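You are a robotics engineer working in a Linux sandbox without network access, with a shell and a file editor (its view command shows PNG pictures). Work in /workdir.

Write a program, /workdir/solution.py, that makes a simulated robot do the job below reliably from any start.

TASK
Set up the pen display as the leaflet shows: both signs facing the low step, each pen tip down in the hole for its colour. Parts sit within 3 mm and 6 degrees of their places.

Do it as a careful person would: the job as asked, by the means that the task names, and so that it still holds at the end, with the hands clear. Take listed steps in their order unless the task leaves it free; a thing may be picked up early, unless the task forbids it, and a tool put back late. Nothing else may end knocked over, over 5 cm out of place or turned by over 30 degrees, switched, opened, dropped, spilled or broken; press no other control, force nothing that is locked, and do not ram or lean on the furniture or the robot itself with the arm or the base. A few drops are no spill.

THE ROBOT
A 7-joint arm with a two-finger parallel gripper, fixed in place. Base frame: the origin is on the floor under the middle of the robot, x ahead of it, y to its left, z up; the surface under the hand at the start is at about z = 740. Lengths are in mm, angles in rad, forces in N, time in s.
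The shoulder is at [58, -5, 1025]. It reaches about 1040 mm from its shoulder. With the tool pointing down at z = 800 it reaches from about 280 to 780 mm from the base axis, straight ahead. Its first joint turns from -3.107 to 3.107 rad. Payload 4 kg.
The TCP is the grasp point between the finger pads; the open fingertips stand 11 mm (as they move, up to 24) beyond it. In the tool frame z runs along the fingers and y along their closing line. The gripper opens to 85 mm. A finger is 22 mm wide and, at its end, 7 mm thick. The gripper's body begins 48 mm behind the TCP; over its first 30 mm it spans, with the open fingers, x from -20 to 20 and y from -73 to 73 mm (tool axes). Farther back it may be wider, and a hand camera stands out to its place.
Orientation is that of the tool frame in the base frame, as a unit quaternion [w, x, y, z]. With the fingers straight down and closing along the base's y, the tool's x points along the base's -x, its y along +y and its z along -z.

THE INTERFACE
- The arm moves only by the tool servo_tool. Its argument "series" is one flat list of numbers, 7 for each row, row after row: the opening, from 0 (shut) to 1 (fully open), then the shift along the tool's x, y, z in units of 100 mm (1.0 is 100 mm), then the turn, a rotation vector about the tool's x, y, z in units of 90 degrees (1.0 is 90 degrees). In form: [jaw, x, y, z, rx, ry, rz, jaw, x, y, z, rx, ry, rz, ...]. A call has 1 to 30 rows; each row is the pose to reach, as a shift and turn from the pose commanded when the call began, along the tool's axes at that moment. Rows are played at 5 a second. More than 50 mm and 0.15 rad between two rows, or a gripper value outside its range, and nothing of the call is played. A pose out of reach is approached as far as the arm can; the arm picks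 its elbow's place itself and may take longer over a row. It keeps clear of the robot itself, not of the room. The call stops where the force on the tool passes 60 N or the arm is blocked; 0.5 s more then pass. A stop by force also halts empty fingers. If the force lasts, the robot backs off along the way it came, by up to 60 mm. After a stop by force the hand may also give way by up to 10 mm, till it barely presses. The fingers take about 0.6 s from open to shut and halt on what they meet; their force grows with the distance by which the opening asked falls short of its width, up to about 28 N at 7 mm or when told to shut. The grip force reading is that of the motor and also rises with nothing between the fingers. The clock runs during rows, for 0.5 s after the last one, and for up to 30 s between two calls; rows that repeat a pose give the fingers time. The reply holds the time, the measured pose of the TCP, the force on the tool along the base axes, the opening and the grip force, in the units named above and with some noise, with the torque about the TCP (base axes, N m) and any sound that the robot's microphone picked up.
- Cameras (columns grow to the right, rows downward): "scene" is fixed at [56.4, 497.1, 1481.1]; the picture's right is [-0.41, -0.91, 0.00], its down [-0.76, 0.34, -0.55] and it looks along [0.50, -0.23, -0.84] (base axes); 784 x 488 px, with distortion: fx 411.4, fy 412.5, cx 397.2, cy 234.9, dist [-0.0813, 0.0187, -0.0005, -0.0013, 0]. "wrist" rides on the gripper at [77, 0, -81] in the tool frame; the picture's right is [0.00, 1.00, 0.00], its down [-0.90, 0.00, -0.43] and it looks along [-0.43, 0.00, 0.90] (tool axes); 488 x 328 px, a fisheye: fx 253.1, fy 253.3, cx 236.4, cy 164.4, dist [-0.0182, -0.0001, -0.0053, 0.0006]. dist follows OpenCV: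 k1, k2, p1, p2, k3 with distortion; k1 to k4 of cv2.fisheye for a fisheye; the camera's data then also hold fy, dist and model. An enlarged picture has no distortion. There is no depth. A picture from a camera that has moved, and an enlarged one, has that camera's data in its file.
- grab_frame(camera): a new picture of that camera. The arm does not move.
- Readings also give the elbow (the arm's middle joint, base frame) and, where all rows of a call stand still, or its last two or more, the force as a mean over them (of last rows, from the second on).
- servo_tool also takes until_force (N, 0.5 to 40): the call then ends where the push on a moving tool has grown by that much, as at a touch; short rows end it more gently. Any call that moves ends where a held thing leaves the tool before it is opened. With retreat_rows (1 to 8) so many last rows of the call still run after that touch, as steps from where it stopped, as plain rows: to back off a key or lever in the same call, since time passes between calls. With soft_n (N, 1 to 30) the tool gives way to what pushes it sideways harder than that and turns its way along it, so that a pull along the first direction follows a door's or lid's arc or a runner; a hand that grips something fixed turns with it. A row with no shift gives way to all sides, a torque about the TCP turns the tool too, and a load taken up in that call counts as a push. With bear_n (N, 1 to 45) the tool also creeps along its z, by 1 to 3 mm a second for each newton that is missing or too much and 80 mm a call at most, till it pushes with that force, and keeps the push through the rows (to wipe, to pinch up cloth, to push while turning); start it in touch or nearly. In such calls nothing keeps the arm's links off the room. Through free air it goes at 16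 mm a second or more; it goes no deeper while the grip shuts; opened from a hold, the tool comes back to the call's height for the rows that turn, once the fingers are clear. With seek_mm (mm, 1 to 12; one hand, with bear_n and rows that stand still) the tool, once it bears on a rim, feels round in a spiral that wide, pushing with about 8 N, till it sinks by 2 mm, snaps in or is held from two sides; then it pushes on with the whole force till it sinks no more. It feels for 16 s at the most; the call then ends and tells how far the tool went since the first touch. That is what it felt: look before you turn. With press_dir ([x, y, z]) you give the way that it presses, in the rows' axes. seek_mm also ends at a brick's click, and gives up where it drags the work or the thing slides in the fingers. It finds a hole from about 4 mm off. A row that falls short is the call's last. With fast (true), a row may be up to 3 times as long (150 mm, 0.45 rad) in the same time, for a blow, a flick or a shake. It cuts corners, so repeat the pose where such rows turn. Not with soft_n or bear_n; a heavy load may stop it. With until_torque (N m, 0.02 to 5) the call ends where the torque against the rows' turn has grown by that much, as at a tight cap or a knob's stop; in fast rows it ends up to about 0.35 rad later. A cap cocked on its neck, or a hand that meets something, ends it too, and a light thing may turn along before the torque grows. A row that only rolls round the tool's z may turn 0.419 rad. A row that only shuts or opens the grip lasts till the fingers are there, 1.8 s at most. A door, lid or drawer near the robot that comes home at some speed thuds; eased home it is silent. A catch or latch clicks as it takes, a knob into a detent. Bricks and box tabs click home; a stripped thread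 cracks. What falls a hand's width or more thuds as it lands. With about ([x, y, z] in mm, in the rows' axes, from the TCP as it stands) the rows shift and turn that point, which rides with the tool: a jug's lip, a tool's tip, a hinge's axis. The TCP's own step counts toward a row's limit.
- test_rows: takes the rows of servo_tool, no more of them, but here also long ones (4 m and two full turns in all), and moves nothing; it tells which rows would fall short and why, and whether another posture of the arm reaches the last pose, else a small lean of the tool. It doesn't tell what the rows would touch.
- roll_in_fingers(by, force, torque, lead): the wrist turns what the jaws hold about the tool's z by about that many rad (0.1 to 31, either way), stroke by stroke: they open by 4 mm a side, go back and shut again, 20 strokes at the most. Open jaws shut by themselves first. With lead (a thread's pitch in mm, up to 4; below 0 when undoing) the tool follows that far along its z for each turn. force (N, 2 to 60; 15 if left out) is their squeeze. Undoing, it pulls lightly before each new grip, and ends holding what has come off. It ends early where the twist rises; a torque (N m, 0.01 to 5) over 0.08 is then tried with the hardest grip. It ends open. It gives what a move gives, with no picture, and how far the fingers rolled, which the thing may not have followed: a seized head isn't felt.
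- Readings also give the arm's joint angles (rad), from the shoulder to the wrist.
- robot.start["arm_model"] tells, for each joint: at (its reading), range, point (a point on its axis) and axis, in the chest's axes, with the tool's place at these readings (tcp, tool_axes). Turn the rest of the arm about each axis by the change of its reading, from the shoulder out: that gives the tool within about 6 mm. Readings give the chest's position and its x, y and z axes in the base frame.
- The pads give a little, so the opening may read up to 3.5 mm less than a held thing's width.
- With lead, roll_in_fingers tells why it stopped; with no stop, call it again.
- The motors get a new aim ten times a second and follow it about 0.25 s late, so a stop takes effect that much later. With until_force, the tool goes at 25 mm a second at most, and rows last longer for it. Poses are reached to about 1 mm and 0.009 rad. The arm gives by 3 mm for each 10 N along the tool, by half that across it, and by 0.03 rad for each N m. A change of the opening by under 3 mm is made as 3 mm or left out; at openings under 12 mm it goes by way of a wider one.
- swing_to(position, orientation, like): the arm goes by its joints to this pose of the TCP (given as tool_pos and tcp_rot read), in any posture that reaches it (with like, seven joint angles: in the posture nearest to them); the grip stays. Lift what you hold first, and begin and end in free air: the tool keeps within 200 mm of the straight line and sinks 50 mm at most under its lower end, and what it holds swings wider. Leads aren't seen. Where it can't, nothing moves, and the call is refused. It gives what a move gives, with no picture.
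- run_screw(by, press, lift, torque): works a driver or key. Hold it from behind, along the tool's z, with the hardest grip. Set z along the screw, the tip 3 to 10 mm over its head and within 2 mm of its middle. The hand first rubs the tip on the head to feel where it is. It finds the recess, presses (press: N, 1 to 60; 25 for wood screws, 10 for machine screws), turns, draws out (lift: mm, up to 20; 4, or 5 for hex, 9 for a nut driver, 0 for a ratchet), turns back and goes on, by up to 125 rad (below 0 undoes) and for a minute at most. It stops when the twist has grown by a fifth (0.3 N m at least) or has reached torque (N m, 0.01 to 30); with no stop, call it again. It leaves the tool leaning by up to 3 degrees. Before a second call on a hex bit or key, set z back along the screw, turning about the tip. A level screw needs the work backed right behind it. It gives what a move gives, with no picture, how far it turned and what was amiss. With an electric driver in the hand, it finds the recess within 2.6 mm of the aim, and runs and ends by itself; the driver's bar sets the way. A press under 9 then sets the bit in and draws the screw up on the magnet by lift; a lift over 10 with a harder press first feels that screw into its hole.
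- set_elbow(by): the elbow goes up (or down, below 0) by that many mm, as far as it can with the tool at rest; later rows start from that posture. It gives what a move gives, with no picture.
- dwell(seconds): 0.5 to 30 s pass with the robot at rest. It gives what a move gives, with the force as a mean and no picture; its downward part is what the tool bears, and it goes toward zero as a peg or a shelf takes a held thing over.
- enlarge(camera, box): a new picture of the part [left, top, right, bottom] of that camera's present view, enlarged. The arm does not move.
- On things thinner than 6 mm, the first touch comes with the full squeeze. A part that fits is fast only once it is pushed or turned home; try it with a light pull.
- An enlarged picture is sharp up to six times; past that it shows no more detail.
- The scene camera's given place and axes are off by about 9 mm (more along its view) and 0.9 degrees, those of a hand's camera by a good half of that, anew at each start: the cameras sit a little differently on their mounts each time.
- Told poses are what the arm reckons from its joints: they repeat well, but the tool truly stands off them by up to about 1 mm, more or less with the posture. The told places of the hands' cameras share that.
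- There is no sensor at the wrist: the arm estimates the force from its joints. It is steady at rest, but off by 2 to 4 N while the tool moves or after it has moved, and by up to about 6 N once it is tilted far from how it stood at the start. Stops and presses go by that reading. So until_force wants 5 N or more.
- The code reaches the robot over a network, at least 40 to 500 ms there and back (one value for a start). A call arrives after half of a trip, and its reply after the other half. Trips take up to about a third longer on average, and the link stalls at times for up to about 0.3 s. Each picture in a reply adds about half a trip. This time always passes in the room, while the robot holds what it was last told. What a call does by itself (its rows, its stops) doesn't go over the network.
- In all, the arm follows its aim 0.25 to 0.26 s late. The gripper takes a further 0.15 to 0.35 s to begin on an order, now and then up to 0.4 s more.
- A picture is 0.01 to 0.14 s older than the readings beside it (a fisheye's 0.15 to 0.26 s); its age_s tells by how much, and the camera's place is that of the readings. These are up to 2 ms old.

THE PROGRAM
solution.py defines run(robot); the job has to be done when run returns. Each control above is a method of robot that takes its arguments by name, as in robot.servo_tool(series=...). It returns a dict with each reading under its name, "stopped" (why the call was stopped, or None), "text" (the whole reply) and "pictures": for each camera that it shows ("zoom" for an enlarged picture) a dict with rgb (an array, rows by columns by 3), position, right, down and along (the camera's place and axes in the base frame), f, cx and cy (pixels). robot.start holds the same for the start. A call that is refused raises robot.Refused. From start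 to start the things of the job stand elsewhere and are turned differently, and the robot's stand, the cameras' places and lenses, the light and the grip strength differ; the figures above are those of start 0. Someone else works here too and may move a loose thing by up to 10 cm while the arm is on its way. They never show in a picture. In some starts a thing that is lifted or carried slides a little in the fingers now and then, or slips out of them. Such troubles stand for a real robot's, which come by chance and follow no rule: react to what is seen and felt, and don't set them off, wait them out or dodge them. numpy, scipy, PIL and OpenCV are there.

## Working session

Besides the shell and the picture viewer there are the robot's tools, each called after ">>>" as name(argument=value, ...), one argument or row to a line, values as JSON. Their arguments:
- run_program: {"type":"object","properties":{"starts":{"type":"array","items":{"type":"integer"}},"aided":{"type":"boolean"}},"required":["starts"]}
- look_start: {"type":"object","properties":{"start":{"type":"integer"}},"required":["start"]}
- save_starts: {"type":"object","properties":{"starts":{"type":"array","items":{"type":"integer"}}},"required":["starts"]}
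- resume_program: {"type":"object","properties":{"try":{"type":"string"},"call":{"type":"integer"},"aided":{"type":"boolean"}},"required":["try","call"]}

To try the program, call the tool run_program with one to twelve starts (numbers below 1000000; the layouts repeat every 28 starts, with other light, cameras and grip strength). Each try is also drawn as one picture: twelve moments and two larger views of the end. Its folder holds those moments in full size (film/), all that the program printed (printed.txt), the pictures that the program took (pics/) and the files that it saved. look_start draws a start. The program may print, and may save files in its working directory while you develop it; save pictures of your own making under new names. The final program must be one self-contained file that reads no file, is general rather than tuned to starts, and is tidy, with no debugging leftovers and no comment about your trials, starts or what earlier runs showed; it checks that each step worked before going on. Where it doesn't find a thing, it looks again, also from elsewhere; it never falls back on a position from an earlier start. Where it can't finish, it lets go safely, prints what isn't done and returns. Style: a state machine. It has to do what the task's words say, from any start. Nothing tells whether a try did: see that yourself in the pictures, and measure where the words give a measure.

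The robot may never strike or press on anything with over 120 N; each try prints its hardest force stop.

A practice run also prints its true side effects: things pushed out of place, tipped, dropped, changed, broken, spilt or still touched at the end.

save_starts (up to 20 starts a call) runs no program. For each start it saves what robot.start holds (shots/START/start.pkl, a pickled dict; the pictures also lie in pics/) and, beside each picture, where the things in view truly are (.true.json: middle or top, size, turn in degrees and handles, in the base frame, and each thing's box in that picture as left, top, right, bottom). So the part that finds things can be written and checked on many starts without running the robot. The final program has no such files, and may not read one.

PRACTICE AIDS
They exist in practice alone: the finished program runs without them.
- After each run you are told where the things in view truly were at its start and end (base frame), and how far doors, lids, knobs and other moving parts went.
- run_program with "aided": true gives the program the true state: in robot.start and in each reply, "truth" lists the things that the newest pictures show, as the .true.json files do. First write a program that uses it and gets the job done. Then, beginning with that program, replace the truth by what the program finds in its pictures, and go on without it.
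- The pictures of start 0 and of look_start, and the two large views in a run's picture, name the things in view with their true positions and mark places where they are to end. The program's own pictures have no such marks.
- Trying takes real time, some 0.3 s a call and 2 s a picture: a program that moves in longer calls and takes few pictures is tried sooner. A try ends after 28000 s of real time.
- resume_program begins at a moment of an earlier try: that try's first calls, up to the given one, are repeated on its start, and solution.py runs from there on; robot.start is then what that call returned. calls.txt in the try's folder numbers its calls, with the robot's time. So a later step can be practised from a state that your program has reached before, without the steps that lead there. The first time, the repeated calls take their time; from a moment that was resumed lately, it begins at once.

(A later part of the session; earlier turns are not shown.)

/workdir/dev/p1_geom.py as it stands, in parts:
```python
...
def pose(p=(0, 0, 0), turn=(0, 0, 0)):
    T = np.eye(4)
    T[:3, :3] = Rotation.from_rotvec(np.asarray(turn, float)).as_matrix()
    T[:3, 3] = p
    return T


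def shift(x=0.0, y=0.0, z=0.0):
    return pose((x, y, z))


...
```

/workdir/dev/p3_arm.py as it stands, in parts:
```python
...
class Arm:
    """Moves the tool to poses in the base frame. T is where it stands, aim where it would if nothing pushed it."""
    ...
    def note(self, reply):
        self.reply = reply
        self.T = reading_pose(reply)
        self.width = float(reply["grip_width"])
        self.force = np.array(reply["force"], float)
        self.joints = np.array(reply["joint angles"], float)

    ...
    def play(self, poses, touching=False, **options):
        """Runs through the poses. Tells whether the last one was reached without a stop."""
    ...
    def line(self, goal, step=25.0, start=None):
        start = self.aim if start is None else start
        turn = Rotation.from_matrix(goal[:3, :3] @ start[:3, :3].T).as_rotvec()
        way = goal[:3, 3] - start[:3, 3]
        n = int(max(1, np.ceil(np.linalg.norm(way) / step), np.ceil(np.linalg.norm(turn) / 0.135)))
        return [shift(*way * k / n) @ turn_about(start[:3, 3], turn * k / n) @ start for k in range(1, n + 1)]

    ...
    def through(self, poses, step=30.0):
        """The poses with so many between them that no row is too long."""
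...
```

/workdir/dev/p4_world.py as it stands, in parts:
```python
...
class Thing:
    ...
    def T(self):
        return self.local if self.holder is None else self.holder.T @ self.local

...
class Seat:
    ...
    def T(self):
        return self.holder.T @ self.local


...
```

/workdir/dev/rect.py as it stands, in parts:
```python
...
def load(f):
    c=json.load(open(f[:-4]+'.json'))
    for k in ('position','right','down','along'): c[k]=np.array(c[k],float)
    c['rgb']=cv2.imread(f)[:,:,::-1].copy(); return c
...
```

View /workdir/runs/016_start25/film.png

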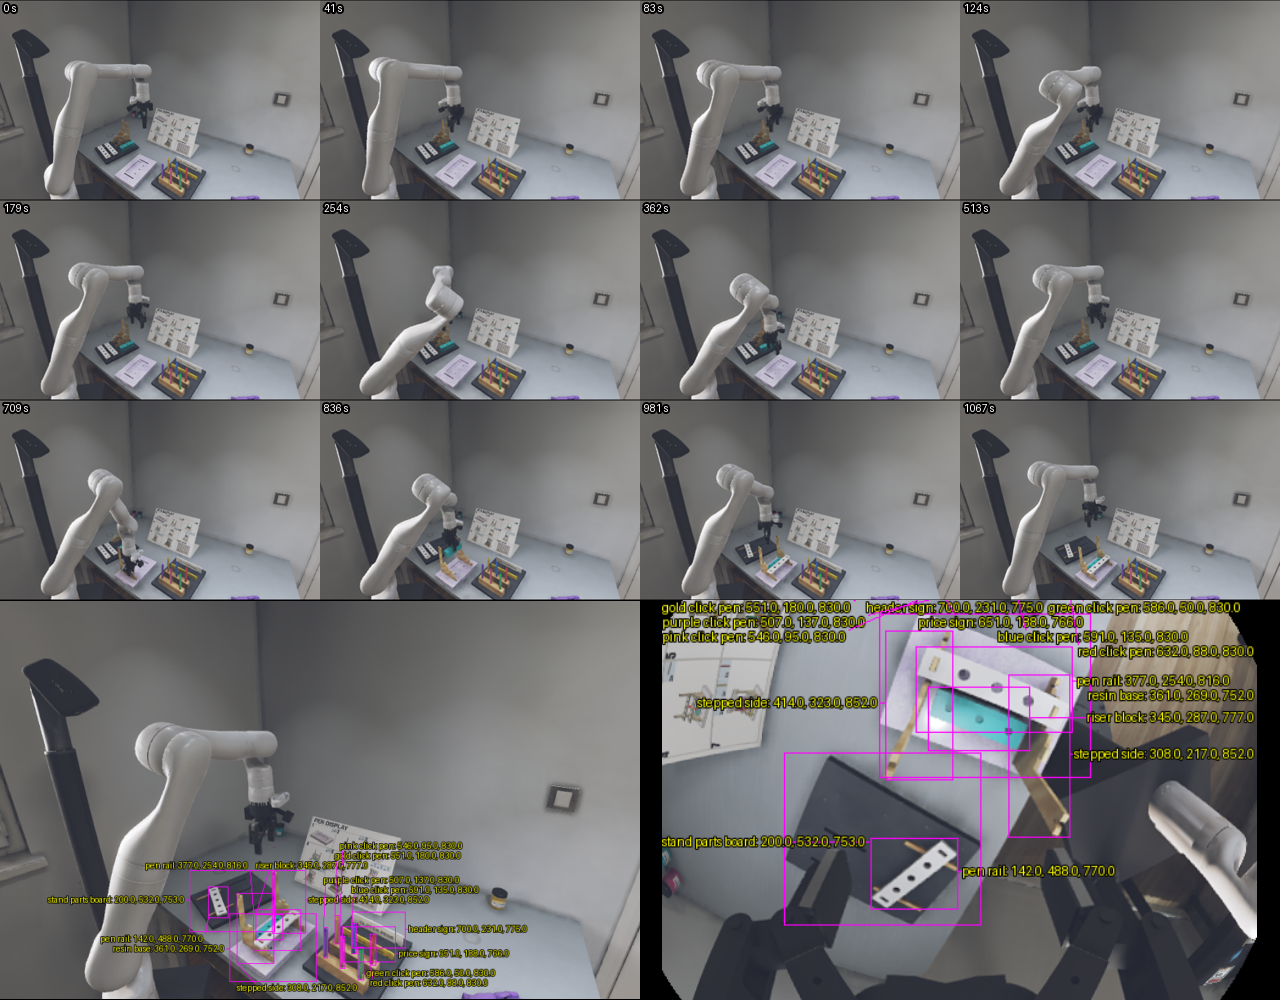

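```bash
cd /workdir/runs; sed -n 68,210p 016_start25/log.txt | cut -c1-250 | grep -v "way \|settle"; grep -h "  base \[" 016_start*/log.txt | sed 's/np.float64//g' | cut -c1-260 | awk '!(NR>8 && NR<22)'
```

```text
[457] find_base 
  spot base [353.343 270.936 753.668   0.007   0.009   0.832] 0.97 404
[462] calibrate 
  base [357.436 273.551 763.991  -0.      0.      0.832] residual 18.352467069067973 [np.float64(0.99), np.float64(1.0), np.float64(1.0), np.float64(0.99), np.float64(0.84), np.float64(1.0)] [  0.596  -0.125 -11.259  -0.01    0.01    0.005]
TROUBLE the views of the base disagree 493.6 85.2 None
[494] recover 
[498] find_base 
  spot base [352.953 270.823 753.787   0.006   0.009   0.832] 0.98 409
[503] calibrate 
  base [357.626 273.54  763.991  -0.      0.      0.837] residual 219.99408735484403 [np.float64(1.0), np.float64(1.0), np.float64(0.83), np.float64(0.99), np.float64(0.83), np.float64(1.0)] [  0.417   0.053 -11.066  -0.009   0.011  -0.001]
TROUBLE the views of the base disagree 535.1 85.2 None
[535] recover 
[540] find_base 
  spot base [353.005 270.806 753.639   0.006   0.008   0.833] 0.98 408
[544] calibrate 
  base [357.57  273.6   763.991  -0.      0.      0.835] residual 16.713530335492003 [np.float64(0.99), np.float64(1.0), np.float64(0.99), np.float64(0.99), np.float64(0.83), np.float64(1.0)] [  0.358   0.092 -11.213  -0.009   0.011   0.002]
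TROUBLE the views of the base disagree 576.3 85.2 None
[576] recover 
[581] find_base 
  spot base [353.063 270.572 753.314   0.006   0.008   0.832] 0.97 404
[586] calibrate 
  base [357.509 273.48  763.99   -0.      0.      0.834] residual 0.22202178639175768 [np.float64(0.99), np.float64(1.0), np.float64(0.99), np.float64(0.99), np.float64(0.99), np.float64(1.0)] [  0.604   0.131 -11.183  -0.009   0.01    0.003]
[618] find_boards 
  spot pen board [621.717 160.577 757.991  -0.     -0.     -0.838] 0.92 2030
  spot parts board [196.583 533.964 757.627   0.001  -0.001  -0.988] 0.91 2002
[618] read_pen_board 
  holder pen board [-0.122 -0.419 -0.293 -0.    -0.     0.001] 0.89 703
  holder pen board [-0.048  0.087  0.16  -0.    -0.    -0.001] 0.93 761
  colours [0.802 0.983 0.975 0.983 0.99  0.852]
  print 0.005736058112233877 0.05778830870985985
  print 0.0058105094358325005 0.08180934190750122
[645] search riser
  guesses [([286.1, 509.3, 758.4, 0.0, -0.0, -2.6], np.float64(0.91), 227), ([290.0, 503.8, 742.6, 0.0, -0.1, -2.6], np.float64(0.79), 151), ([294.7, 515.3, 759.3, 0.0, 0.0, -2.6], np.float64(0.66), 166), ([301.6, 511.5, 741.8, 0.0, -0.1, -2.6], np.f
  loose [np.float64(0.909)]
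  confirm [285.606 509.286 758.078  -0.002   0.006  -2.559] 0.91 467
[666] choose riser
[666] approach left side
  plan base [   0.     0.    15.    26.2 -137.9   21. ]
  part [-0.247  1.047  0.066 -0.    -0.002  0.002] 0.92 224
[678] take left side
  grip 6.0 [-0.6  0.4 -0.7] [ 0.536  0.378 -0.597 -0.002 -0.    -0.002]
[686] carry left side
  steps [-0.161 -0.819 -1.487 -0.032 -0.001  0.001] 0.86 75
  holder base [ 0.114  0.363 -0.263 -0.     0.    -0.   ] 1.0 319
[702] insert left side
  holder base [ 0.118  0.057  0.241 -0.    -0.     0.   ] 0.99 280
  down  [-0.022 -0.732 -0.021 -0.004 -0.005  0.001] [ 0.55  -1.796  2.1  ]
  steps [ 0.098  0.14   0.029  0.005 -0.     0.   ] 0.77 67
  seen  [ 0.075 -0.591  0.008  0.001 -0.005  0.001]
[707] release left side
[711] check left side
  part [-0.367  0.14   0.004  0.    -0.     0.002] 0.82 125
[711] choose left side
[711] approach right side
  plan base [  0.    0.   26.4  26.2 -87.9  21. ]
  part [-0.099  1.326  0.193 -0.001 -0.003  0.001] 0.98 248
[724] take right side
  grip 6.0 [-0.5 -0.2  1.3] [ 0.005  0.156 -0.161 -0.004 -0.003 -0.003]
[733] carry right side
  steps [-0.184  7.137  3.374  0.093  0.001 -0.001] 0.38 33
  holder base [-1.321 -6.6   -0.013 -0.     0.001 -0.046] 0.94 463
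  felt 35.9943298837984 [ 0.4 -1.8 -1.5] stopped in row 15: the force o
[749] insert right side
  holder base [-0.11   0.026 -0.079 -0.     0.    -0.001] 0.93 350
  felt 17.462026805098958 [-1.7  0.4 -0.5] stopped in row 6: the force on
  down  [ 2.258 -6.337 15.5   -0.003 -0.009 -0.004] [-0.918  1.486 -0.5  ]
  steps [-0.356 11.782  6.486  0.163  0.002 -0.001] 0.44 27
  seen  [ 1.895  5.465 21.949  0.16  -0.007 -0.005]
[754] insert right side
  holder base [ 0.293  0.005  0.109 -0.     0.     0.   ] 0.95 349
  felt 3.8499999778684924 [ 0.5 -0.1 -0.9] stopped in row 11: the force o
  down  [-0.142 -7.399  3.85  -0.009 -0.003 -0.005] [ 0.282 -0.425 -0.9  ]
  steps [  0.244  -6.784 -10.209   0.003  -0.001   0.001] 0.36 24
  seen  [  0.102 -14.274  -6.298  -0.006  -0.004  -0.004]
[760] release right side
[765] check right side
  part [-0.212  0.195  0.001 -0.     0.     0.   ] 0.83 86
[765] choose right side
[765] approach riser
  plan base [   1.     3.1   22.6    6.  -167.3   11. ]
  part [-0.769  0.13  -0.155  0.     0.    -0.002] 0.09 16
  part [-1.026 -0.103  0.003  0.003 -0.001 -0.011] 0.09 16
TROUBLE it is not where it was 773.1 51.9 None
[773] recover riser
[778] survey riser
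  holder base [-0.086  0.237 -0.24  -0.     0.     0.001] 0.93 908
  holder pen board [ 0.002 -0.072  0.108  0.001 -0.    -0.   ] 0.93 745
  holder parts board [ 3.943  2.171 -0.088  0.    -0.    -0.012] 0.92 664
[795] search riser
  guesses [([267.2, 384.4, 739.8, 0.0, -0.0, -2.6], np.float64(1.0), 249), ([280.7, 391.9, 740.0, 0.0, -0.0, -2.6], np.float64(0.66), 164), ([253.6, 377.1, 740.1, 0.0, -0.0, -2.6], np.float64(0.59), 164), ([262.8, 392.5, 760.3, 0.0, -0.0, -2.6], np.f
  loose [np.float64(0.924)]
  confirm [266.36  384.973 739.71   -0.002   0.006  -2.637] 0.92 448
[811] choose riser
[811] approach riser
  plan base [   1.     3.1    8.1    6.  -288.7   11. ]
  part [ 0.145 -0.038 -0.12   0.     0.003 -0.   ] 0.98 183
[815] take riser
  grip 36.0 [ 0.1 -1.8  0.3] [ 0.392  0.521 -1.13  -0.005  0.001  0.001]
[824] carry riser
  part [ 0.132  0.314  0.619  0.    -0.005 -0.002] 0.96 108
  holder base [-0.234 -0.015  0.053  0.     0.    -0.   ] 0.9 393
[842] insert riser
  holder base [ 0.221 -0.221  0.078 -0.     0.001 -0.   ] 0.93 195
  down  [-0.021 -0.191  0.339 -0.001 -0.002 -0.002] [-1.485 -0.068  2.3  ]
  part [-0.209 -0.117 -0.301  0.     0.005  0.002] 0.94 95
  seen  [-0.229 -0.308  0.038 -0.     0.003 -0.   ]
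[846] release riser
[851] check riser
  part [-0.145 -0.352 -0.307  0.     0.    -0.001] 0.97 166
[851] choose riser
[851] approach low rail
  plan base [   1.     3.1    2.    14.  -247.3   11. ]
  part [-0.508  0.19   0.064  0.    -0.001 -0.   ] 0.98 234
[858] take low rail
  grip 36.0 [ 0.5 -0.6 -2.1] [ 0.494  0.515  0.007 -0.004  0.001 -0.004]
[865] carry low rail
  part [-0.434  0.212 -2.586  0.001 -0.016  0.003] 0.73 96
  part [-0.5    0.231 -3.322  0.001 -0.02   0.006] 0.88 116
  holder base [ 0.027  0.437 -0.073 -0.    -0.001 -0.   ] 0.97 373
[877] insert low rail
  holder base [-0.295 -0.08  -0.061 -0.    -0.     0.001] 0.97 356
  down  [-0.317 -0.25  -0.431 -0.001 -0.     0.005] [ 0.424 -0.284  4.8  ]
  part [ 0.415  0.113  0.263  0.    -0.003  0.001] 0.89 104
  seen  [ 0.097 -0.135 -0.168 -0.001 -0.004  0.006]
[882] release low rail
[887] check low rail
  part [ 0.461  0.027 -0.053 -0.    -0.001  0.007] 1.0 232
[887] choose low rail
  base [436.242 457.171 764.006   0.      0.      0.624] residual 0.3753147336774772 [(1.0), (1.0), (0.98), (1.0), (1.0), (0.99)] [ 4.019 -0.941  4.741 -0.002  0.002 -0.005]
  base [406.566 406.067 764.     -0.      0.      2.477] residual 0.4214595370951401 [(1.0), (1.0), (1.0), (1.0), (0.99), (1.0)] [-0.794  0.349  3.133 -0.005  0.001  0.004]
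  base [293.972 481.78  764.001   0.     -0.     -2.575] residual 0.3649785553014967 [(1.0), (1.0), (0.98), (1.0), (1.0), (1.0)] [ 2.173 -3.923 -2.335  0.006  0.01   0.001]
  base [371.017 367.998 764.003   0.     -0.     -0.93 ] residual 0.39790731319225686 [(1.0), (1.0), (1.0), (0.98), (0.99), (1.0)] [ 2.363 -1.21   3.1    0.     0.011 -0.006]
  base [424.955 399.396 764.      0.      0.     -2.425] residual 0.4123457506894083 [(0.98), (1.0), (0.99), (1.0), (0.99), (0.98)] [-2.245  1.496 -5.655 -0.001  0.002 -0.005]
  base [475.097 323.418 764.003  -0.      0.     -0.546] residual 0.4775933414776957 [(1.0), (0.99), (0.99), (1.0), (0.99), (1.0)] [ 0.976 -0.863  3.048 -0.013  0.001 -0.   ]
  base [431.889 330.061 763.997  -0.      0.     -2.311] residual 0.2972923589712792 [(0.99), (1.0), (0.99), (1.0), (1.0), (0.98)] [-1.35  -1.247 -5.059  0.007 -0.006  0.002]
  base [357.353 273.8   763.991  -0.      0.      0.834] residual 64.2859079082769 [(0.99), (1.0), (0.99), (0.64), (0.84), (0.99)] [  0.586  -0.104 -11.159  -0.01    0.01    0.002]
  base [357.509 273.48  763.99   -0.      0.      0.834] residual 0.22202178639175768 [(0.99), (1.0), (0.99), (0.99), (0.99), (1.0)] [  0.604   0.131 -11.183  -0.009   0.01    0.003]
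  base [412.742 279.74  764.     -0.      0.      0.783] residual 0.39280044826256016 [(0.99), (1.0), (0.97), (1.0), (0.99), (1.0)] [-3.072  1.055  2.245 -0.003 -0.007 -0.   ]
  base [439.836 266.455 764.003  -0.      0.      0.913] residual 0.6441017684400661 [(1.0), (1.0), (0.96), (1.0), (0.98), (1.0)] [-1.664 -1.872  4.093  0.006 -0.015  0.   ]
```

```bash
cd /workdir; cat dev/off.py; ls runs/016_start25/pics | head -40; head -30 runs/016_start25/calls.txt | cut -c1-150
```

```text
# offline helpers
import sys, json, pickle, glob, os, time
sys.path.insert(0,'/workdir/dev')
src=''.join(open(f).read() for f in sorted(glob.glob('/workdir/dev/p[0-9]_*.py')))
exec(compile(src,'core','exec'))
np.set_printoptions(precision=3,suppress=True,linewidth=170)
def told(p):
    T=np.eye(4); T[:3,:3]=Rotation.from_matrix(np.array([p['right'],p['down'],p['along']]).T).as_matrix(); T[:3,3]=p['position']; return T
s_,c_=0.4308,0.9024
M0=np.eye(4); M0[:3,:3]=Rotation.from_matrix(np.array([[0,1,0],[-c_,0,-s_],[-s_,0,c_]]).T).as_matrix(); M0[:3,3]=[77.2,0,-81.4]
def loadpic(f):
    p=json.load(open(f[:-4]+'.json')); p['rgb']=cv2.imread(f)[:,:,::-1].copy(); return p
def wview(p,mount=None,width=85):
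    if isinstance(p,str): p=loadpic(p)
    return View(p,told(p)@inv(M0),M0.copy() if mount is None else mount,width)
def sview(p):
    if isinstance(p,str): p=loadpic(p)
    return View(p,np.eye(4),told(p))
def draw(view,items,others=(),sc=2):
    im=cv2.resize(view.rgb.astype(np.uint8),None,fx=sc,fy=sc,interpolation=cv2.INTER_CUBIC)
    for shape,T in items:
        o,w,_,pts=edge_terms(shape,T,view,others,1.5)
        u=view.pixels(apply(T,pts))
        for (x,y),ok in zip(u,(abs(o)<0.9)&(w>0.2)):
            cv2.circle(im,(int(((x+.5)*sc-.5)*16),int(((y+.5)*sc-.5)*16)),14,(0,255,0) if ok else (255,0,0),-1,cv2.LINE_AA,4)
    return im
def save(ims,nc=3,f='/workdir/dev/a.png'):
    H=max(i.shape[0] for i in ims); W=max(i.shape[1] for i in ims); nr=(len(ims)+nc-1)//nc
    M=np.zeros((H*nr,W*nc,3),np.uint8)
    for k,i in enumerate(ims):
        r,c=divmod(k,nc); M[r*H:r*H+i.shape[0],c*W:c*W+i.shape[1]]=i
    cv2.imwrite(f,M[:,:,::-1])
def truth(i):
    T={}
    for c in ('scene','wrist'):
        for t in json.load(open(f'/workdir/shots/{i}/pics/000_{c}.true.json'))['things']: T[(t['name'],tuple(t['centre']))]=t
    return list(T.values())
def log(*a): print(*a)
def true_world(i,arm):
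    W=World(arm); L=truth(i); T={t['name']:t for t in L}
    P=lambda t,z:flat(*t['centre'][:2],z,np.radians(t['yaw']))
    W.base.set(P(T['resin base'],764))
    if 'stand parts board' in T: W.parts_board.set(P(T['stand parts board'],758))
    else:
        S=[t for t in L if t['name']=='stepped side']; c=np.mean([t['centre'] for t in S],0)
        W.parts_board.set(flat(*c[:2],758,np.radians(S[0]['yaw']))@shift(37.5*(len(S)>1),-56,0))
    if 'pen and sign board' in T: W.pen_board.set(P(T['pen and sign board'],758))
    elif 'header sign' in T: W.pen_board.set(P(T['header sign'],758)@shift(0,-105,0))
    else: return None
    W.riser.set(P(T['riser block'],758))
    return W
def run_mount(run):
    for l in open(f'/workdir/runs/{run}/log.txt'):
        if 'residual' in l:
            d=np.array(l[l.rindex('[')+1:l.rindex(']')].split(),float)
            b=np.array(l[l.index('[')+1:l.index(']')].split(),float)
            st=json.load(open(f'/workdir/runs/{run}/pics/000_wrist.json'))
            return M0@untwist(d),untwist(b)
000_scene.json
000_scene.png
000_wrist.json
000_wrist.png
003_wrist.json
003_wrist.png
005_zoom.json
005_zoom.png
008_wrist.json
008_wrist.png
009_zoom.json
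009_zoom.png
012_wrist.json
012_wrist.png
013_zoom.json
013_zoom.png
015_zoom.json
015_zoom.png
018_zoom.json
018_zoom.png
021_zoom.json
021_zoom.png
027_wrist.json
027_wrist.png
030_wrist.json
030_wrist.png
031_zoom.json
031_zoom.png
034_wrist.json
034_wrist.png
035_zoom.json
035_zoom.png
038_wrist.json
038_wrist.png
039_zoom.json
039_zoom.png
041_zoom.json
041_zoom.png
044_zoom.json
044_zoom.png
1 2.8 s servo_tool
2 4.9 s servo_tool
3 5.0 s grab_frame
4 5.3 s enlarge
5 11.1 s servo_tool
6 11.3 s grab_frame
7 11.6 s enlarge
8 17.8 s servo_tool
9 18.0 s grab_frame
10 18.4 s enlarge
11 21.9 s servo_tool
12 22.2 s enlarge
13 28.1 s servo_tool
14 28.4 s enlarge
15 34.2 s servo_tool
16 34.4 s enlarge
17 36.9 s servo_tool
18 39.0 s servo_tool
19 40.8 s servo_tool
20 43.5 s servo_tool
21 43.7 s grab_frame
22 47.7 s servo_tool
23 47.9 s grab_frame
24 48.2 s enlarge
25 54.0 s servo_tool
26 54.2 s grab_frame
27 54.5 s enlarge
28 60.1 s servo_tool
29 60.4 s grab_frame
30 60.6 s enlarge
```

```bash
cd /workdir/runs/016_start25; awk '$2>705 && $2<800' calls.txt | cut -c1-120; ls film; ls pics | grep png | awk -F_ '$1>300 && $1<400' | tr '\n' ' '; grep -n -A14 "approach right side" log.txt | cut -c1-200; cat printed.txt | tail -5; ls
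```

```text
325 706.7 s servo_tool
326 706.9 s enlarge
327 708.9 s servo_tool
328 711.4 s servo_tool
329 711.7 s enlarge
330 717.2 s servo_tool
331 721.9 s servo_tool
332 724.2 s servo_tool
333 724.4 s enlarge
334 727.3 s servo_tool
335 729.5 s servo_tool
336 731.3 s servo_tool
337 732.8 s servo_tool
338 738.2 s servo_tool
339 743.0 s servo_tool
340 744.6 s servo_tool
341 744.9 s enlarge
342 745.3 s enlarge
343 749.4 s servo_tool
344 750.8 s servo_tool
345 751.0 s enlarge
346 752.5 s servo_tool
347 754.4 s servo_tool
348 754.6 s enlarge
349 755.1 s enlarge
350 756.8 s servo_tool
351 759.7 s servo_tool
352 759.9 s enlarge
353 761.9 s servo_tool
354 764.6 s servo_tool
355 764.8 s enlarge
356 770.6 s servo_tool
357 773.1 s servo_tool
358 773.3 s enlarge
359 775.5 s servo_tool
360 777.6 s servo_tool
361 782.4 s servo_tool
362 784.1 s servo_tool
363 784.4 s enlarge
364 788.2 s servo_tool
365 788.4 s enlarge
366 793.5 s servo_tool
367 795.0 s servo_tool
368 795.2 s enlarge
369 799.7 s servo_tool
370 799.9 s grab_frame
00_0s.png
01_41s.png
02_83s.png
03_124s.png
04_179s.png
05_254s.png
06_362s.png
07_513s.png
08_709s.png
09_836s.png
10_981s.png
11_1067s.png
304_wrist.png 306_wrist.png 307_zoom.png 309_wrist.png 310_zoom.png 312_wrist.png 313_zoom.png 315_zoom.png 318_zoom.png 320_zoom.png 325_wrist.png 327_wrist.png 328_zoom.png 330_wrist.png 331_zoom.png 334_wrist.png 335_zoom.png 337_zoom.png 339_zoom.png 341_zoom.png 344_zoom.png 347_zoom.png 350_wrist.png 352_zoom.png 355_zoom.png 359_zoom.png 367_zoom.png 368_zoom.png 370_zoom.png 373_zoom.png 377_zoom.png 381_zoom.png 389_zoom.png 390_zoom.png 394_zoom.png 397_zoom.png 398_zoom.png 125:[711] approach right side
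126-  plan base [  0.    0.   26.4  26.2 -87.9  21. ]
127-  way 22.2 level 995
128-  part [-0.099  1.326  0.193 -0.001 -0.003  0.001] 0.98 248
129-[724] take right side
130-  grip 6.0 [-0.5 -0.2  1.3] [ 0.005  0.156 -0.161 -0.004 -0.003 -0.003]
131-[733] carry right side
132-  way 18.8 level 885
133-  steps [-0.184  7.137  3.374  0.093  0.001 -0.001] 0.38 33
134-  holder base [-1.321 -6.6   -0.013 -0.     0.001 -0.046] 0.94 463
135-  felt 35.9943298837984 [ 0.4 -1.8 -1.5] stopped in row 15: the force o
136-[749] insert right side
137-  holder base [-0.11   0.026 -0.079 -0.     0.    -0.001] 0.93 350
138-  felt 17.462026805098958 [-1.7  0.4 -0.5] stopped in row 6: the force on
139-  down  [ 2.258 -6.337 15.5   -0.003 -0.009 -0.004] [-0.918  1.486 -0.5  ]
approach high rail: no grasp takes it from where it lies to its place
approach high rail: no grasp takes it from where it lies to its place
approach high rail: no grasp takes it from where it lies to its place
Not done: high rail, price sign, header sign, green pen, blue pen, purple pen, red pen, gold pen, pink pen
VERDICT ['high rail 55.7mm 0deg', 'price sign 255.9mm 0deg', 'header sign 426.2mm 0deg', 'green pen 342.1mm 1deg', 'blue pen 291.1mm 1deg', 'purple pen 224.8mm 1deg', 'red pen 314.9mm 1deg', 'gold pen 189.2mm 1deg', 'pink pen 234.1mm 1deg']
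calls.txt
film
film.png
log.txt
pics
printed.txt
solution.py
```

```bash
cd /workdir/runs/016_start25; python3 - <<'E'
import cv2,numpy as np,glob,json
fs=[f for f in sorted(glob.glob('pics/*.png')) if 381<=int(f[5:8])<=440]
for f in fs: 
    j=json.load(open(f[:-4]+'.json')); print(f,np.round(j['position']))
ims=[cv2.resize(cv2.imread(f),None,fx=1,fy=1) for f in fs[:12]]
M=np.zeros((3*400,4*400,3),np.uint8)
for k,i in enumerate(ims):
    s=400/max(i.shape[:2]); i=cv2.resize(i,None,fx=s,fy=s,interpolation=cv2.INTER_AREA); cv2.putText(i,fs[k][5:8],(5,20),0,.7,(0,255,255),2)
    r,c=divmod(k,4); M[r*400:r*400+i.shape[0],c*400:c*400+i.shape[1]]=i
cv2.imwrite('/workdir/dev/a.png',M)
E
```

```text
pics/381_zoom.png [ 118.  572. 1062.]
pics/389_zoom.png [482. 263. 968.]
pics/390_zoom.png [482. 263. 968.]
pics/394_zoom.png [483. 254. 944.]
pics/397_zoom.png [486. 252. 940.]
pics/398_zoom.png [486. 251. 940.]
pics/401_zoom.png [474. 262. 937.]
pics/404_zoom.png [469. 267. 996.]
pics/407_zoom.png [343. 546. 933.]
pics/412_zoom.png [ 468.  285. 1153.]
pics/414_zoom.png [ 727.  138. 1169.]
pics/418_zoom.png [ 272.  609. 1152.]
pics/420_wrist.png [ 206.  589. 1161.]
pics/422_zoom.png [ 229.  440. 1009.]
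pics/425_zoom.png [ 333.  368. 1009.]
pics/427_zoom.png [ 326.  418. 1063.]
pics/434_zoom.png [ 393.  332. 1101.]
pics/435_zoom.png [ 393.  332. 1101.]
pics/440_zoom.png [392. 335. 896.]
```

View /workdir/dev/a.png

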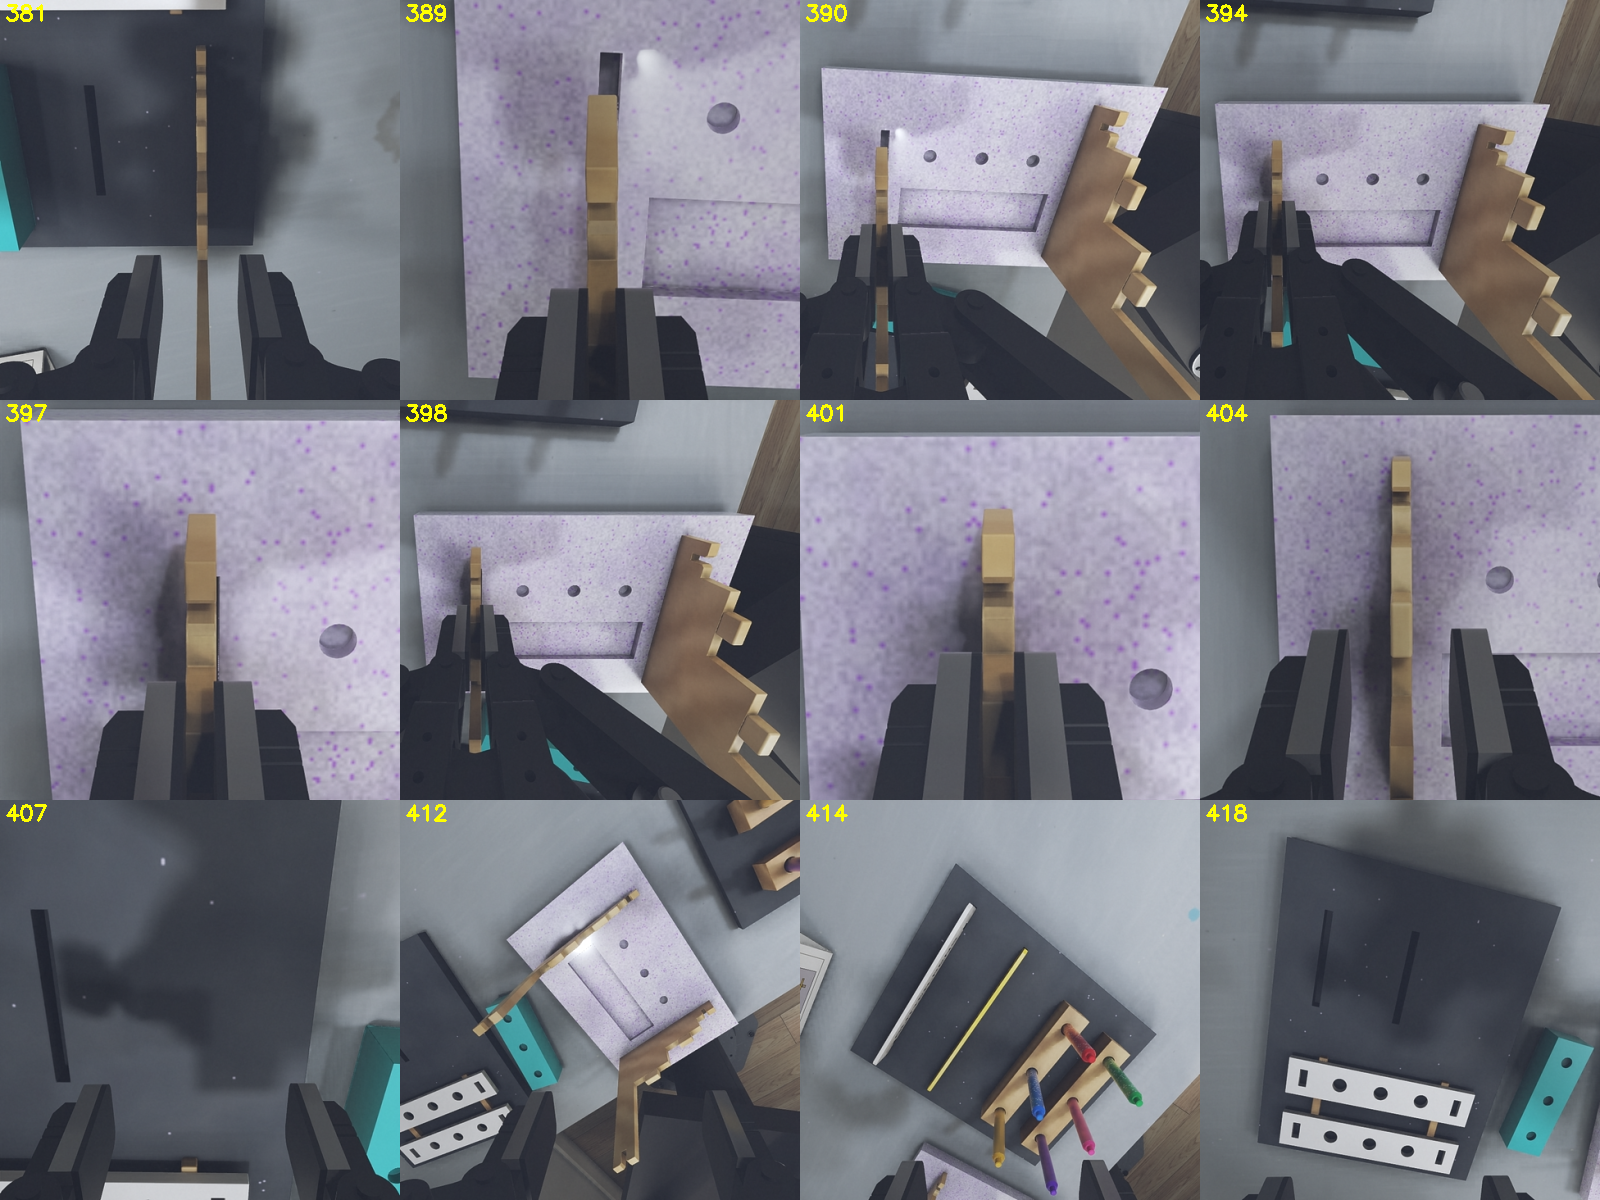

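```bash
cd /workdir; cat > solution.py <<'E'
import numpy as np
def run(robot):
    print(robot.start["tool_pos"], robot.start["tcp_rot"], robot.start["stopped"], robot.start["grip_width"])
    for cam in ("scene","wrist"):
        r = robot.grab_frame(camera=cam)
    for t in r["truth"]:
        if t["name"] in ("stepped side","riser block","resin base"): print(t)
E
echo ok
```

```text
ok
```

>>> resume_program(
  try="016_start25",
  call=338,
  aided=true,
)

```text
start 25: the program ran to its end; ended at 739 s after 2 calls; force stops 0; side effects: pd cheek is still touched; picture: runs/017_start25/film.png
truly, at the start (base frame, mm): resin base middle [358.0, 274.0, 752.0], turned 48.0 degrees; stepped side middle [203.0, 629.0, 846.0], turned -57.0 degrees; stepped side middle [244.0, 566.0, 846.0], turned -57.0 degrees; riser block middle [286.0, 510.0, 777.0], turned 33.0 degrees; pen rail middle [107.0, 476.0, 770.0], turned -57.0 degrees; pen rail middle [155.0, 508.0, 770.0], turned -57.0 degrees; header sign middle [700.0, 231.0, 775.0], turned -48.0 degrees; price sign middle [651.0, 188.0, 766.0], turned -48.0 degrees; green click pen middle [586.0, 50.0, 830.0], turned -48.0 degrees; blue click pen middle [591.0, 135.0, 830.0], turned -48.0 degrees; purple click pen middle [507.0, 137.0, 830.0], turned -48.0 degrees; red click pen middle [632.0, 88.0, 830.0], turned -48.0 degrees; gold click pen middle [551.0, 180.0, 830.0], turned -48.0 degrees; pink click pen middle [546.0, 95.0, 830.0], turned -48.0 degrees; pen and sign board middle [622.0, 161.0, 769.0], turned -48.0 degrees; pen display leaflet middle [670.0, 538.0, 873.0], turned -45.0 degrees
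truly, at the end (base frame, mm): resin base middle [358.0, 274.0, 752.0], turned 48.0 degrees; stepped side middle [302.0, 428.0, 860.0], turned -166.0 degrees; stepped side middle [306.0, 220.0, 852.0], turned 48.0 degrees; riser block middle [303.0, 412.0, 759.0], turned 26.0 degrees; pen rail middle [109.0, 474.0, 770.0], turned -58.0 degrees; pen rail middle [157.0, 505.0, 770.0], turned -57.0 degrees; header sign middle [700.0, 231.0, 775.0], turned -48.0 degrees; price sign middle [651.0, 188.0, 766.0], turned -48.0 degrees; green click pen middle [586.0, 50.0, 830.0], turned -48.0 degrees; blue click pen middle [591.0, 135.0, 830.0], turned -48.0 degrees; purple click pen middle [507.0, 137.0, 830.0], turned -48.0 degrees; red click pen middle [632.0, 88.0, 830.0], turned -48.0 degrees; gold click pen middle [551.0, 180.0, 830.0], turned -48.0 degrees; pink click pen middle [546.0, 95.0, 830.0], turned -48.0 degrees; stand parts board middle [200.0, 532.0, 753.0], turned -57.0 degrees; pen display leaflet middle [670.0, 538.0, 873.0], turned -45.0 degrees
[286.7, 486.3, 886.9] [-0.002, 0.618, 0.786, 0.003] None 6.0
{'name': 'resin base', 'centre': [358.0, 274.0, 752.0], 'size': [240.0, 160.0, 24.0], 'yaw': 48.0, 'tilt': 0, 'foot_top_z': [740.0, 764.0]}
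{'name': 'stepped side', 'centre': [302.0, 428.0, 860.0], 'size': [6.0, 134.0, 204.0], 'yaw': -166.0, 'tilt': 60, 'foot_top_z': [751.0, 970.0]}
{'name': 'stepped side', 'centre': [306.0, 220.0, 852.0], 'size': [6.0, 134.0, 204.0], 'yaw': 48.0, 'tilt': 0, 'foot_top_z': [750.0, 954.0]}
{'name': 'riser block', 'centre': [303.0, 412.0, 759.0], 'size': [120.0, 36.0, 38.0], 'yaw': 26.0, 'tilt': 0, 'foot_top_z': [740.0, 778.0]}
```

View /workdir/runs/017_start25/film.png

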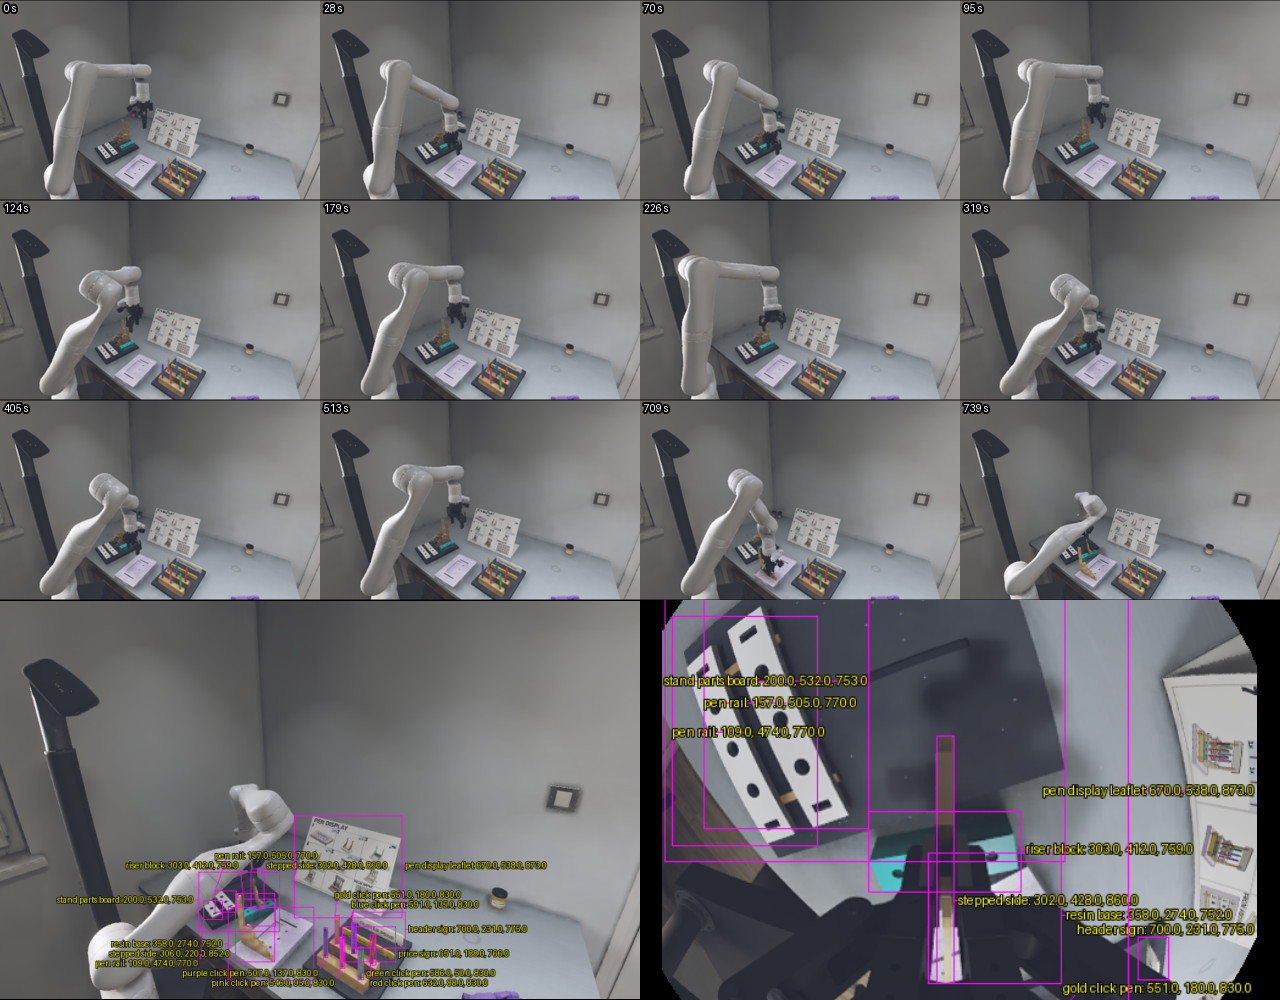

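>>> resume_program(
  try="016_start25",
  call=337,
  aided=true,
)

```text
start 25: the program ran to its end; ended at 733 s after 2 calls; force stops 0; side effects: pd cheek is still touched; picture: runs/018_start25/film.png
truly, at the start (base frame, mm): resin base middle [358.0, 274.0, 752.0], turned 48.0 degrees; stepped side middle [203.0, 629.0, 846.0], turned -57.0 degrees; stepped side middle [244.0, 566.0, 846.0], turned -57.0 degrees; riser block middle [286.0, 510.0, 777.0], turned 33.0 degrees; pen rail middle [107.0, 476.0, 770.0], turned -57.0 degrees; pen rail middle [155.0, 508.0, 770.0], turned -57.0 degrees; header sign middle [700.0, 231.0, 775.0], turned -48.0 degrees; price sign middle [651.0, 188.0, 766.0], turned -48.0 degrees; green click pen middle [586.0, 50.0, 830.0], turned -48.0 degrees; blue click pen middle [591.0, 135.0, 830.0], turned -48.0 degrees; purple click pen middle [507.0, 137.0, 830.0], turned -48.0 degrees; red click pen middle [632.0, 88.0, 830.0], turned -48.0 degrees; gold click pen middle [551.0, 180.0, 830.0], turned -48.0 degrees; pink click pen middle [546.0, 95.0, 830.0], turned -48.0 degrees; pen and sign board middle [622.0, 161.0, 769.0], turned -48.0 degrees; pen display leaflet middle [670.0, 538.0, 873.0], turned -45.0 degrees
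truly, at the end (base frame, mm): resin base middle [358.0, 274.0, 752.0], turned 48.0 degrees; stepped side middle [203.0, 629.0, 867.0], turned -56.0 degrees; stepped side middle [306.0, 220.0, 852.0], turned 48.0 degrees; riser block middle [286.0, 510.0, 777.0], turned 33.0 degrees; pen rail middle [107.0, 476.0, 770.0], turned -57.0 degrees; pen rail middle [155.0, 508.0, 770.0], turned -57.0 degrees; header sign middle [700.0, 231.0, 775.0], turned -48.0 degrees; price sign middle [651.0, 188.0, 766.0], turned -48.0 degrees; green click pen middle [586.0, 50.0, 830.0], turned -48.0 degrees; blue click pen middle [591.0, 135.0, 830.0], turned -48.0 degrees; purple click pen middle [507.0, 137.0, 830.0], turned -48.0 degrees; red click pen middle [632.0, 88.0, 830.0], turned -48.0 degrees; gold click pen middle [551.0, 180.0, 830.0], turned -48.0 degrees; pink click pen middle [546.0, 95.0, 830.0], turned -48.0 degrees; stand parts board middle [197.0, 536.0, 753.0], turned -57.0 degrees
[183.9, 615.9, 828.7] [0.0, -0.289, 0.957, 0.0] None 6.0
{'name': 'resin base', 'centre': [358.0, 274.0, 752.0], 'size': [240.0, 160.0, 24.0], 'yaw': 48.0, 'tilt': 0, 'foot_top_z': [740.0, 764.0]}
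{'name': 'stepped side', 'centre': [204.0, 629.0, 867.0], 'size': [6.0, 134.0, 204.0], 'yaw': -56.0, 'tilt': 0, 'foot_top_z': [765.0, 969.0]}
{'name': 'stepped side', 'centre': [306.0, 220.0, 852.0], 'size': [6.0, 134.0, 204.0], 'yaw': 48.0, 'tilt': 0, 'foot_top_z': [750.0, 954.0]}
{'name': 'riser block', 'centre': [286.0, 510.0, 777.0], 'size': [120.0, 36.0, 38.0], 'yaw': 33.0, 'tilt': 0, 'foot_top_z': [758.0, 796.0]}
```

```bash
cd /workdir/dev; cat p1*.py p2*.py p3*.py > ../solution.py; cat >> ../solution.py <<'E'
def run(robot):
    arm = Arm.__new__(Arm); arm.robot=robot; arm.jaw=0.0; arm.note(robot.start); arm.aim=arm.T; arm.shoulder=np.array([58,-5,1025.])
    top=shift(0,0,56)@arm.T
    goal=pose((286.7,486.3,886.9),Rotation.from_quat([0.618,0.786,0.003,-0.002]).as_rotvec())
    rows=arm.through([arm.T,top,top,top])+arm.line(goal,29,top)
    for k in range(0,len(rows),3):
        arm.play(rows[k:k+3])
        r=robot.grab_frame(camera="wrist")
        print(k,arm.reply["t"],arm.T[:3,3].round(),arm.width,arm.force,[(t["name"][:5],t["centre"],t["tilt"]) for t in r["truth"] if t["name"] in ("stepped side","riser block") and t["centre"][1]>300])
E
```

```text
(no output)
```

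>>> resume_program(
  try="016_start25",
  call=337,
  aided=true,
)

```text
start 25: the program ran to its end; ended at 745 s after 14 calls; force stops 0; side effects: pd cheek is still touched; picture: runs/019_start25/film.png
truly, at the start (base frame, mm): resin base middle [358.0, 274.0, 752.0], turned 48.0 degrees; stepped side middle [203.0, 629.0, 846.0], turned -57.0 degrees; stepped side middle [244.0, 566.0, 846.0], turned -57.0 degrees; riser block middle [286.0, 510.0, 777.0], turned 33.0 degrees; pen rail middle [107.0, 476.0, 770.0], turned -57.0 degrees; pen rail middle [155.0, 508.0, 770.0], turned -57.0 degrees; header sign middle [700.0, 231.0, 775.0], turned -48.0 degrees; price sign middle [651.0, 188.0, 766.0], turned -48.0 degrees; green click pen middle [586.0, 50.0, 830.0], turned -48.0 degrees; blue click pen middle [591.0, 135.0, 830.0], turned -48.0 degrees; purple click pen middle [507.0, 137.0, 830.0], turned -48.0 degrees; red click pen middle [632.0, 88.0, 830.0], turned -48.0 degrees; gold click pen middle [551.0, 180.0, 830.0], turned -48.0 degrees; pink click pen middle [546.0, 95.0, 830.0], turned -48.0 degrees; pen and sign board middle [622.0, 161.0, 769.0], turned -48.0 degrees; pen display leaflet middle [670.0, 538.0, 873.0], turned -45.0 degrees
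truly, at the end (base frame, mm): resin base middle [358.0, 274.0, 752.0], turned 48.0 degrees; stepped side middle [310.0, 443.0, 840.0], turned -165.0 degrees; stepped side middle [306.0, 220.0, 852.0], turned 48.0 degrees; riser block middle [295.0, 425.0, 772.0], turned -33.0 degrees; pen rail middle [107.0, 476.0, 770.0], turned -57.0 degrees; pen rail middle [155.0, 507.0, 770.0], turned -57.0 degrees; header sign middle [700.0, 231.0, 775.0], turned -48.0 degrees; price sign middle [651.0, 188.0, 766.0], turned -48.0 degrees; green click pen middle [586.0, 50.0, 830.0], turned -48.0 degrees; blue click pen middle [591.0, 135.0, 830.0], turned -48.0 degrees; purple click pen middle [507.0, 137.0, 830.0], turned -48.0 degrees; red click pen middle [632.0, 88.0, 830.0], turned -48.0 degrees; gold click pen middle [551.0, 180.0, 830.0], turned -48.0 degrees; pink click pen middle [546.0, 95.0, 830.0], turned -48.0 degrees; stand parts board middle [198.0, 535.0, 753.0], turned -57.0 degrees; pen display leaflet middle [670.0, 538.0, 873.0], turned -45.0 degrees
0 734.9 [184. 616. 886.] 6.0 [-2.3 -0.5  2.3] [('stepp', [232.0, 648.0, 868.0], 44), ('riser', [286.0, 510.0, 777.0], 0)]
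3 736.5 [191. 608. 886.] 6.0 [-0.8  0.7  1.2] [('stepp', [243.0, 633.0, 868.0], 43), ('riser', [286.0, 510.0, 777.0], 0)]
6 738.0 [211. 581. 886.] 6.0 [-1.1  3.1  2.9] [('stepp', [269.0, 586.0, 868.0], 43), ('riser', [286.0, 510.0, 777.0], 0)]
9 739.6 [230. 556. 887.] 7.5 [-3.8  3.2  1.8] [('stepp', [284.0, 541.0, 859.0], 55), ('riser', [286.0, 509.0, 777.0], 0)]
12 741.2 [254. 528. 887.] 8.1 [-2.4  2.3  3.3] [('stepp', [300.0, 499.0, 851.0], 65), ('riser', [295.0, 474.0, 777.0], 0)]
15 742.9 [274. 504. 888.] 8.1 [-1.6  1.4  4. ] [('stepp', [307.0, 464.0, 844.0], 73), ('riser', [300.0, 442.0, 773.0], 15)]
18 744.3 [286. 487. 887.] 8.1 [-2.1  2.2  5.9] [('stepp', [310.0, 443.0, 840.0], 76), ('riser', [295.0, 425.0, 772.0], 13)]
```

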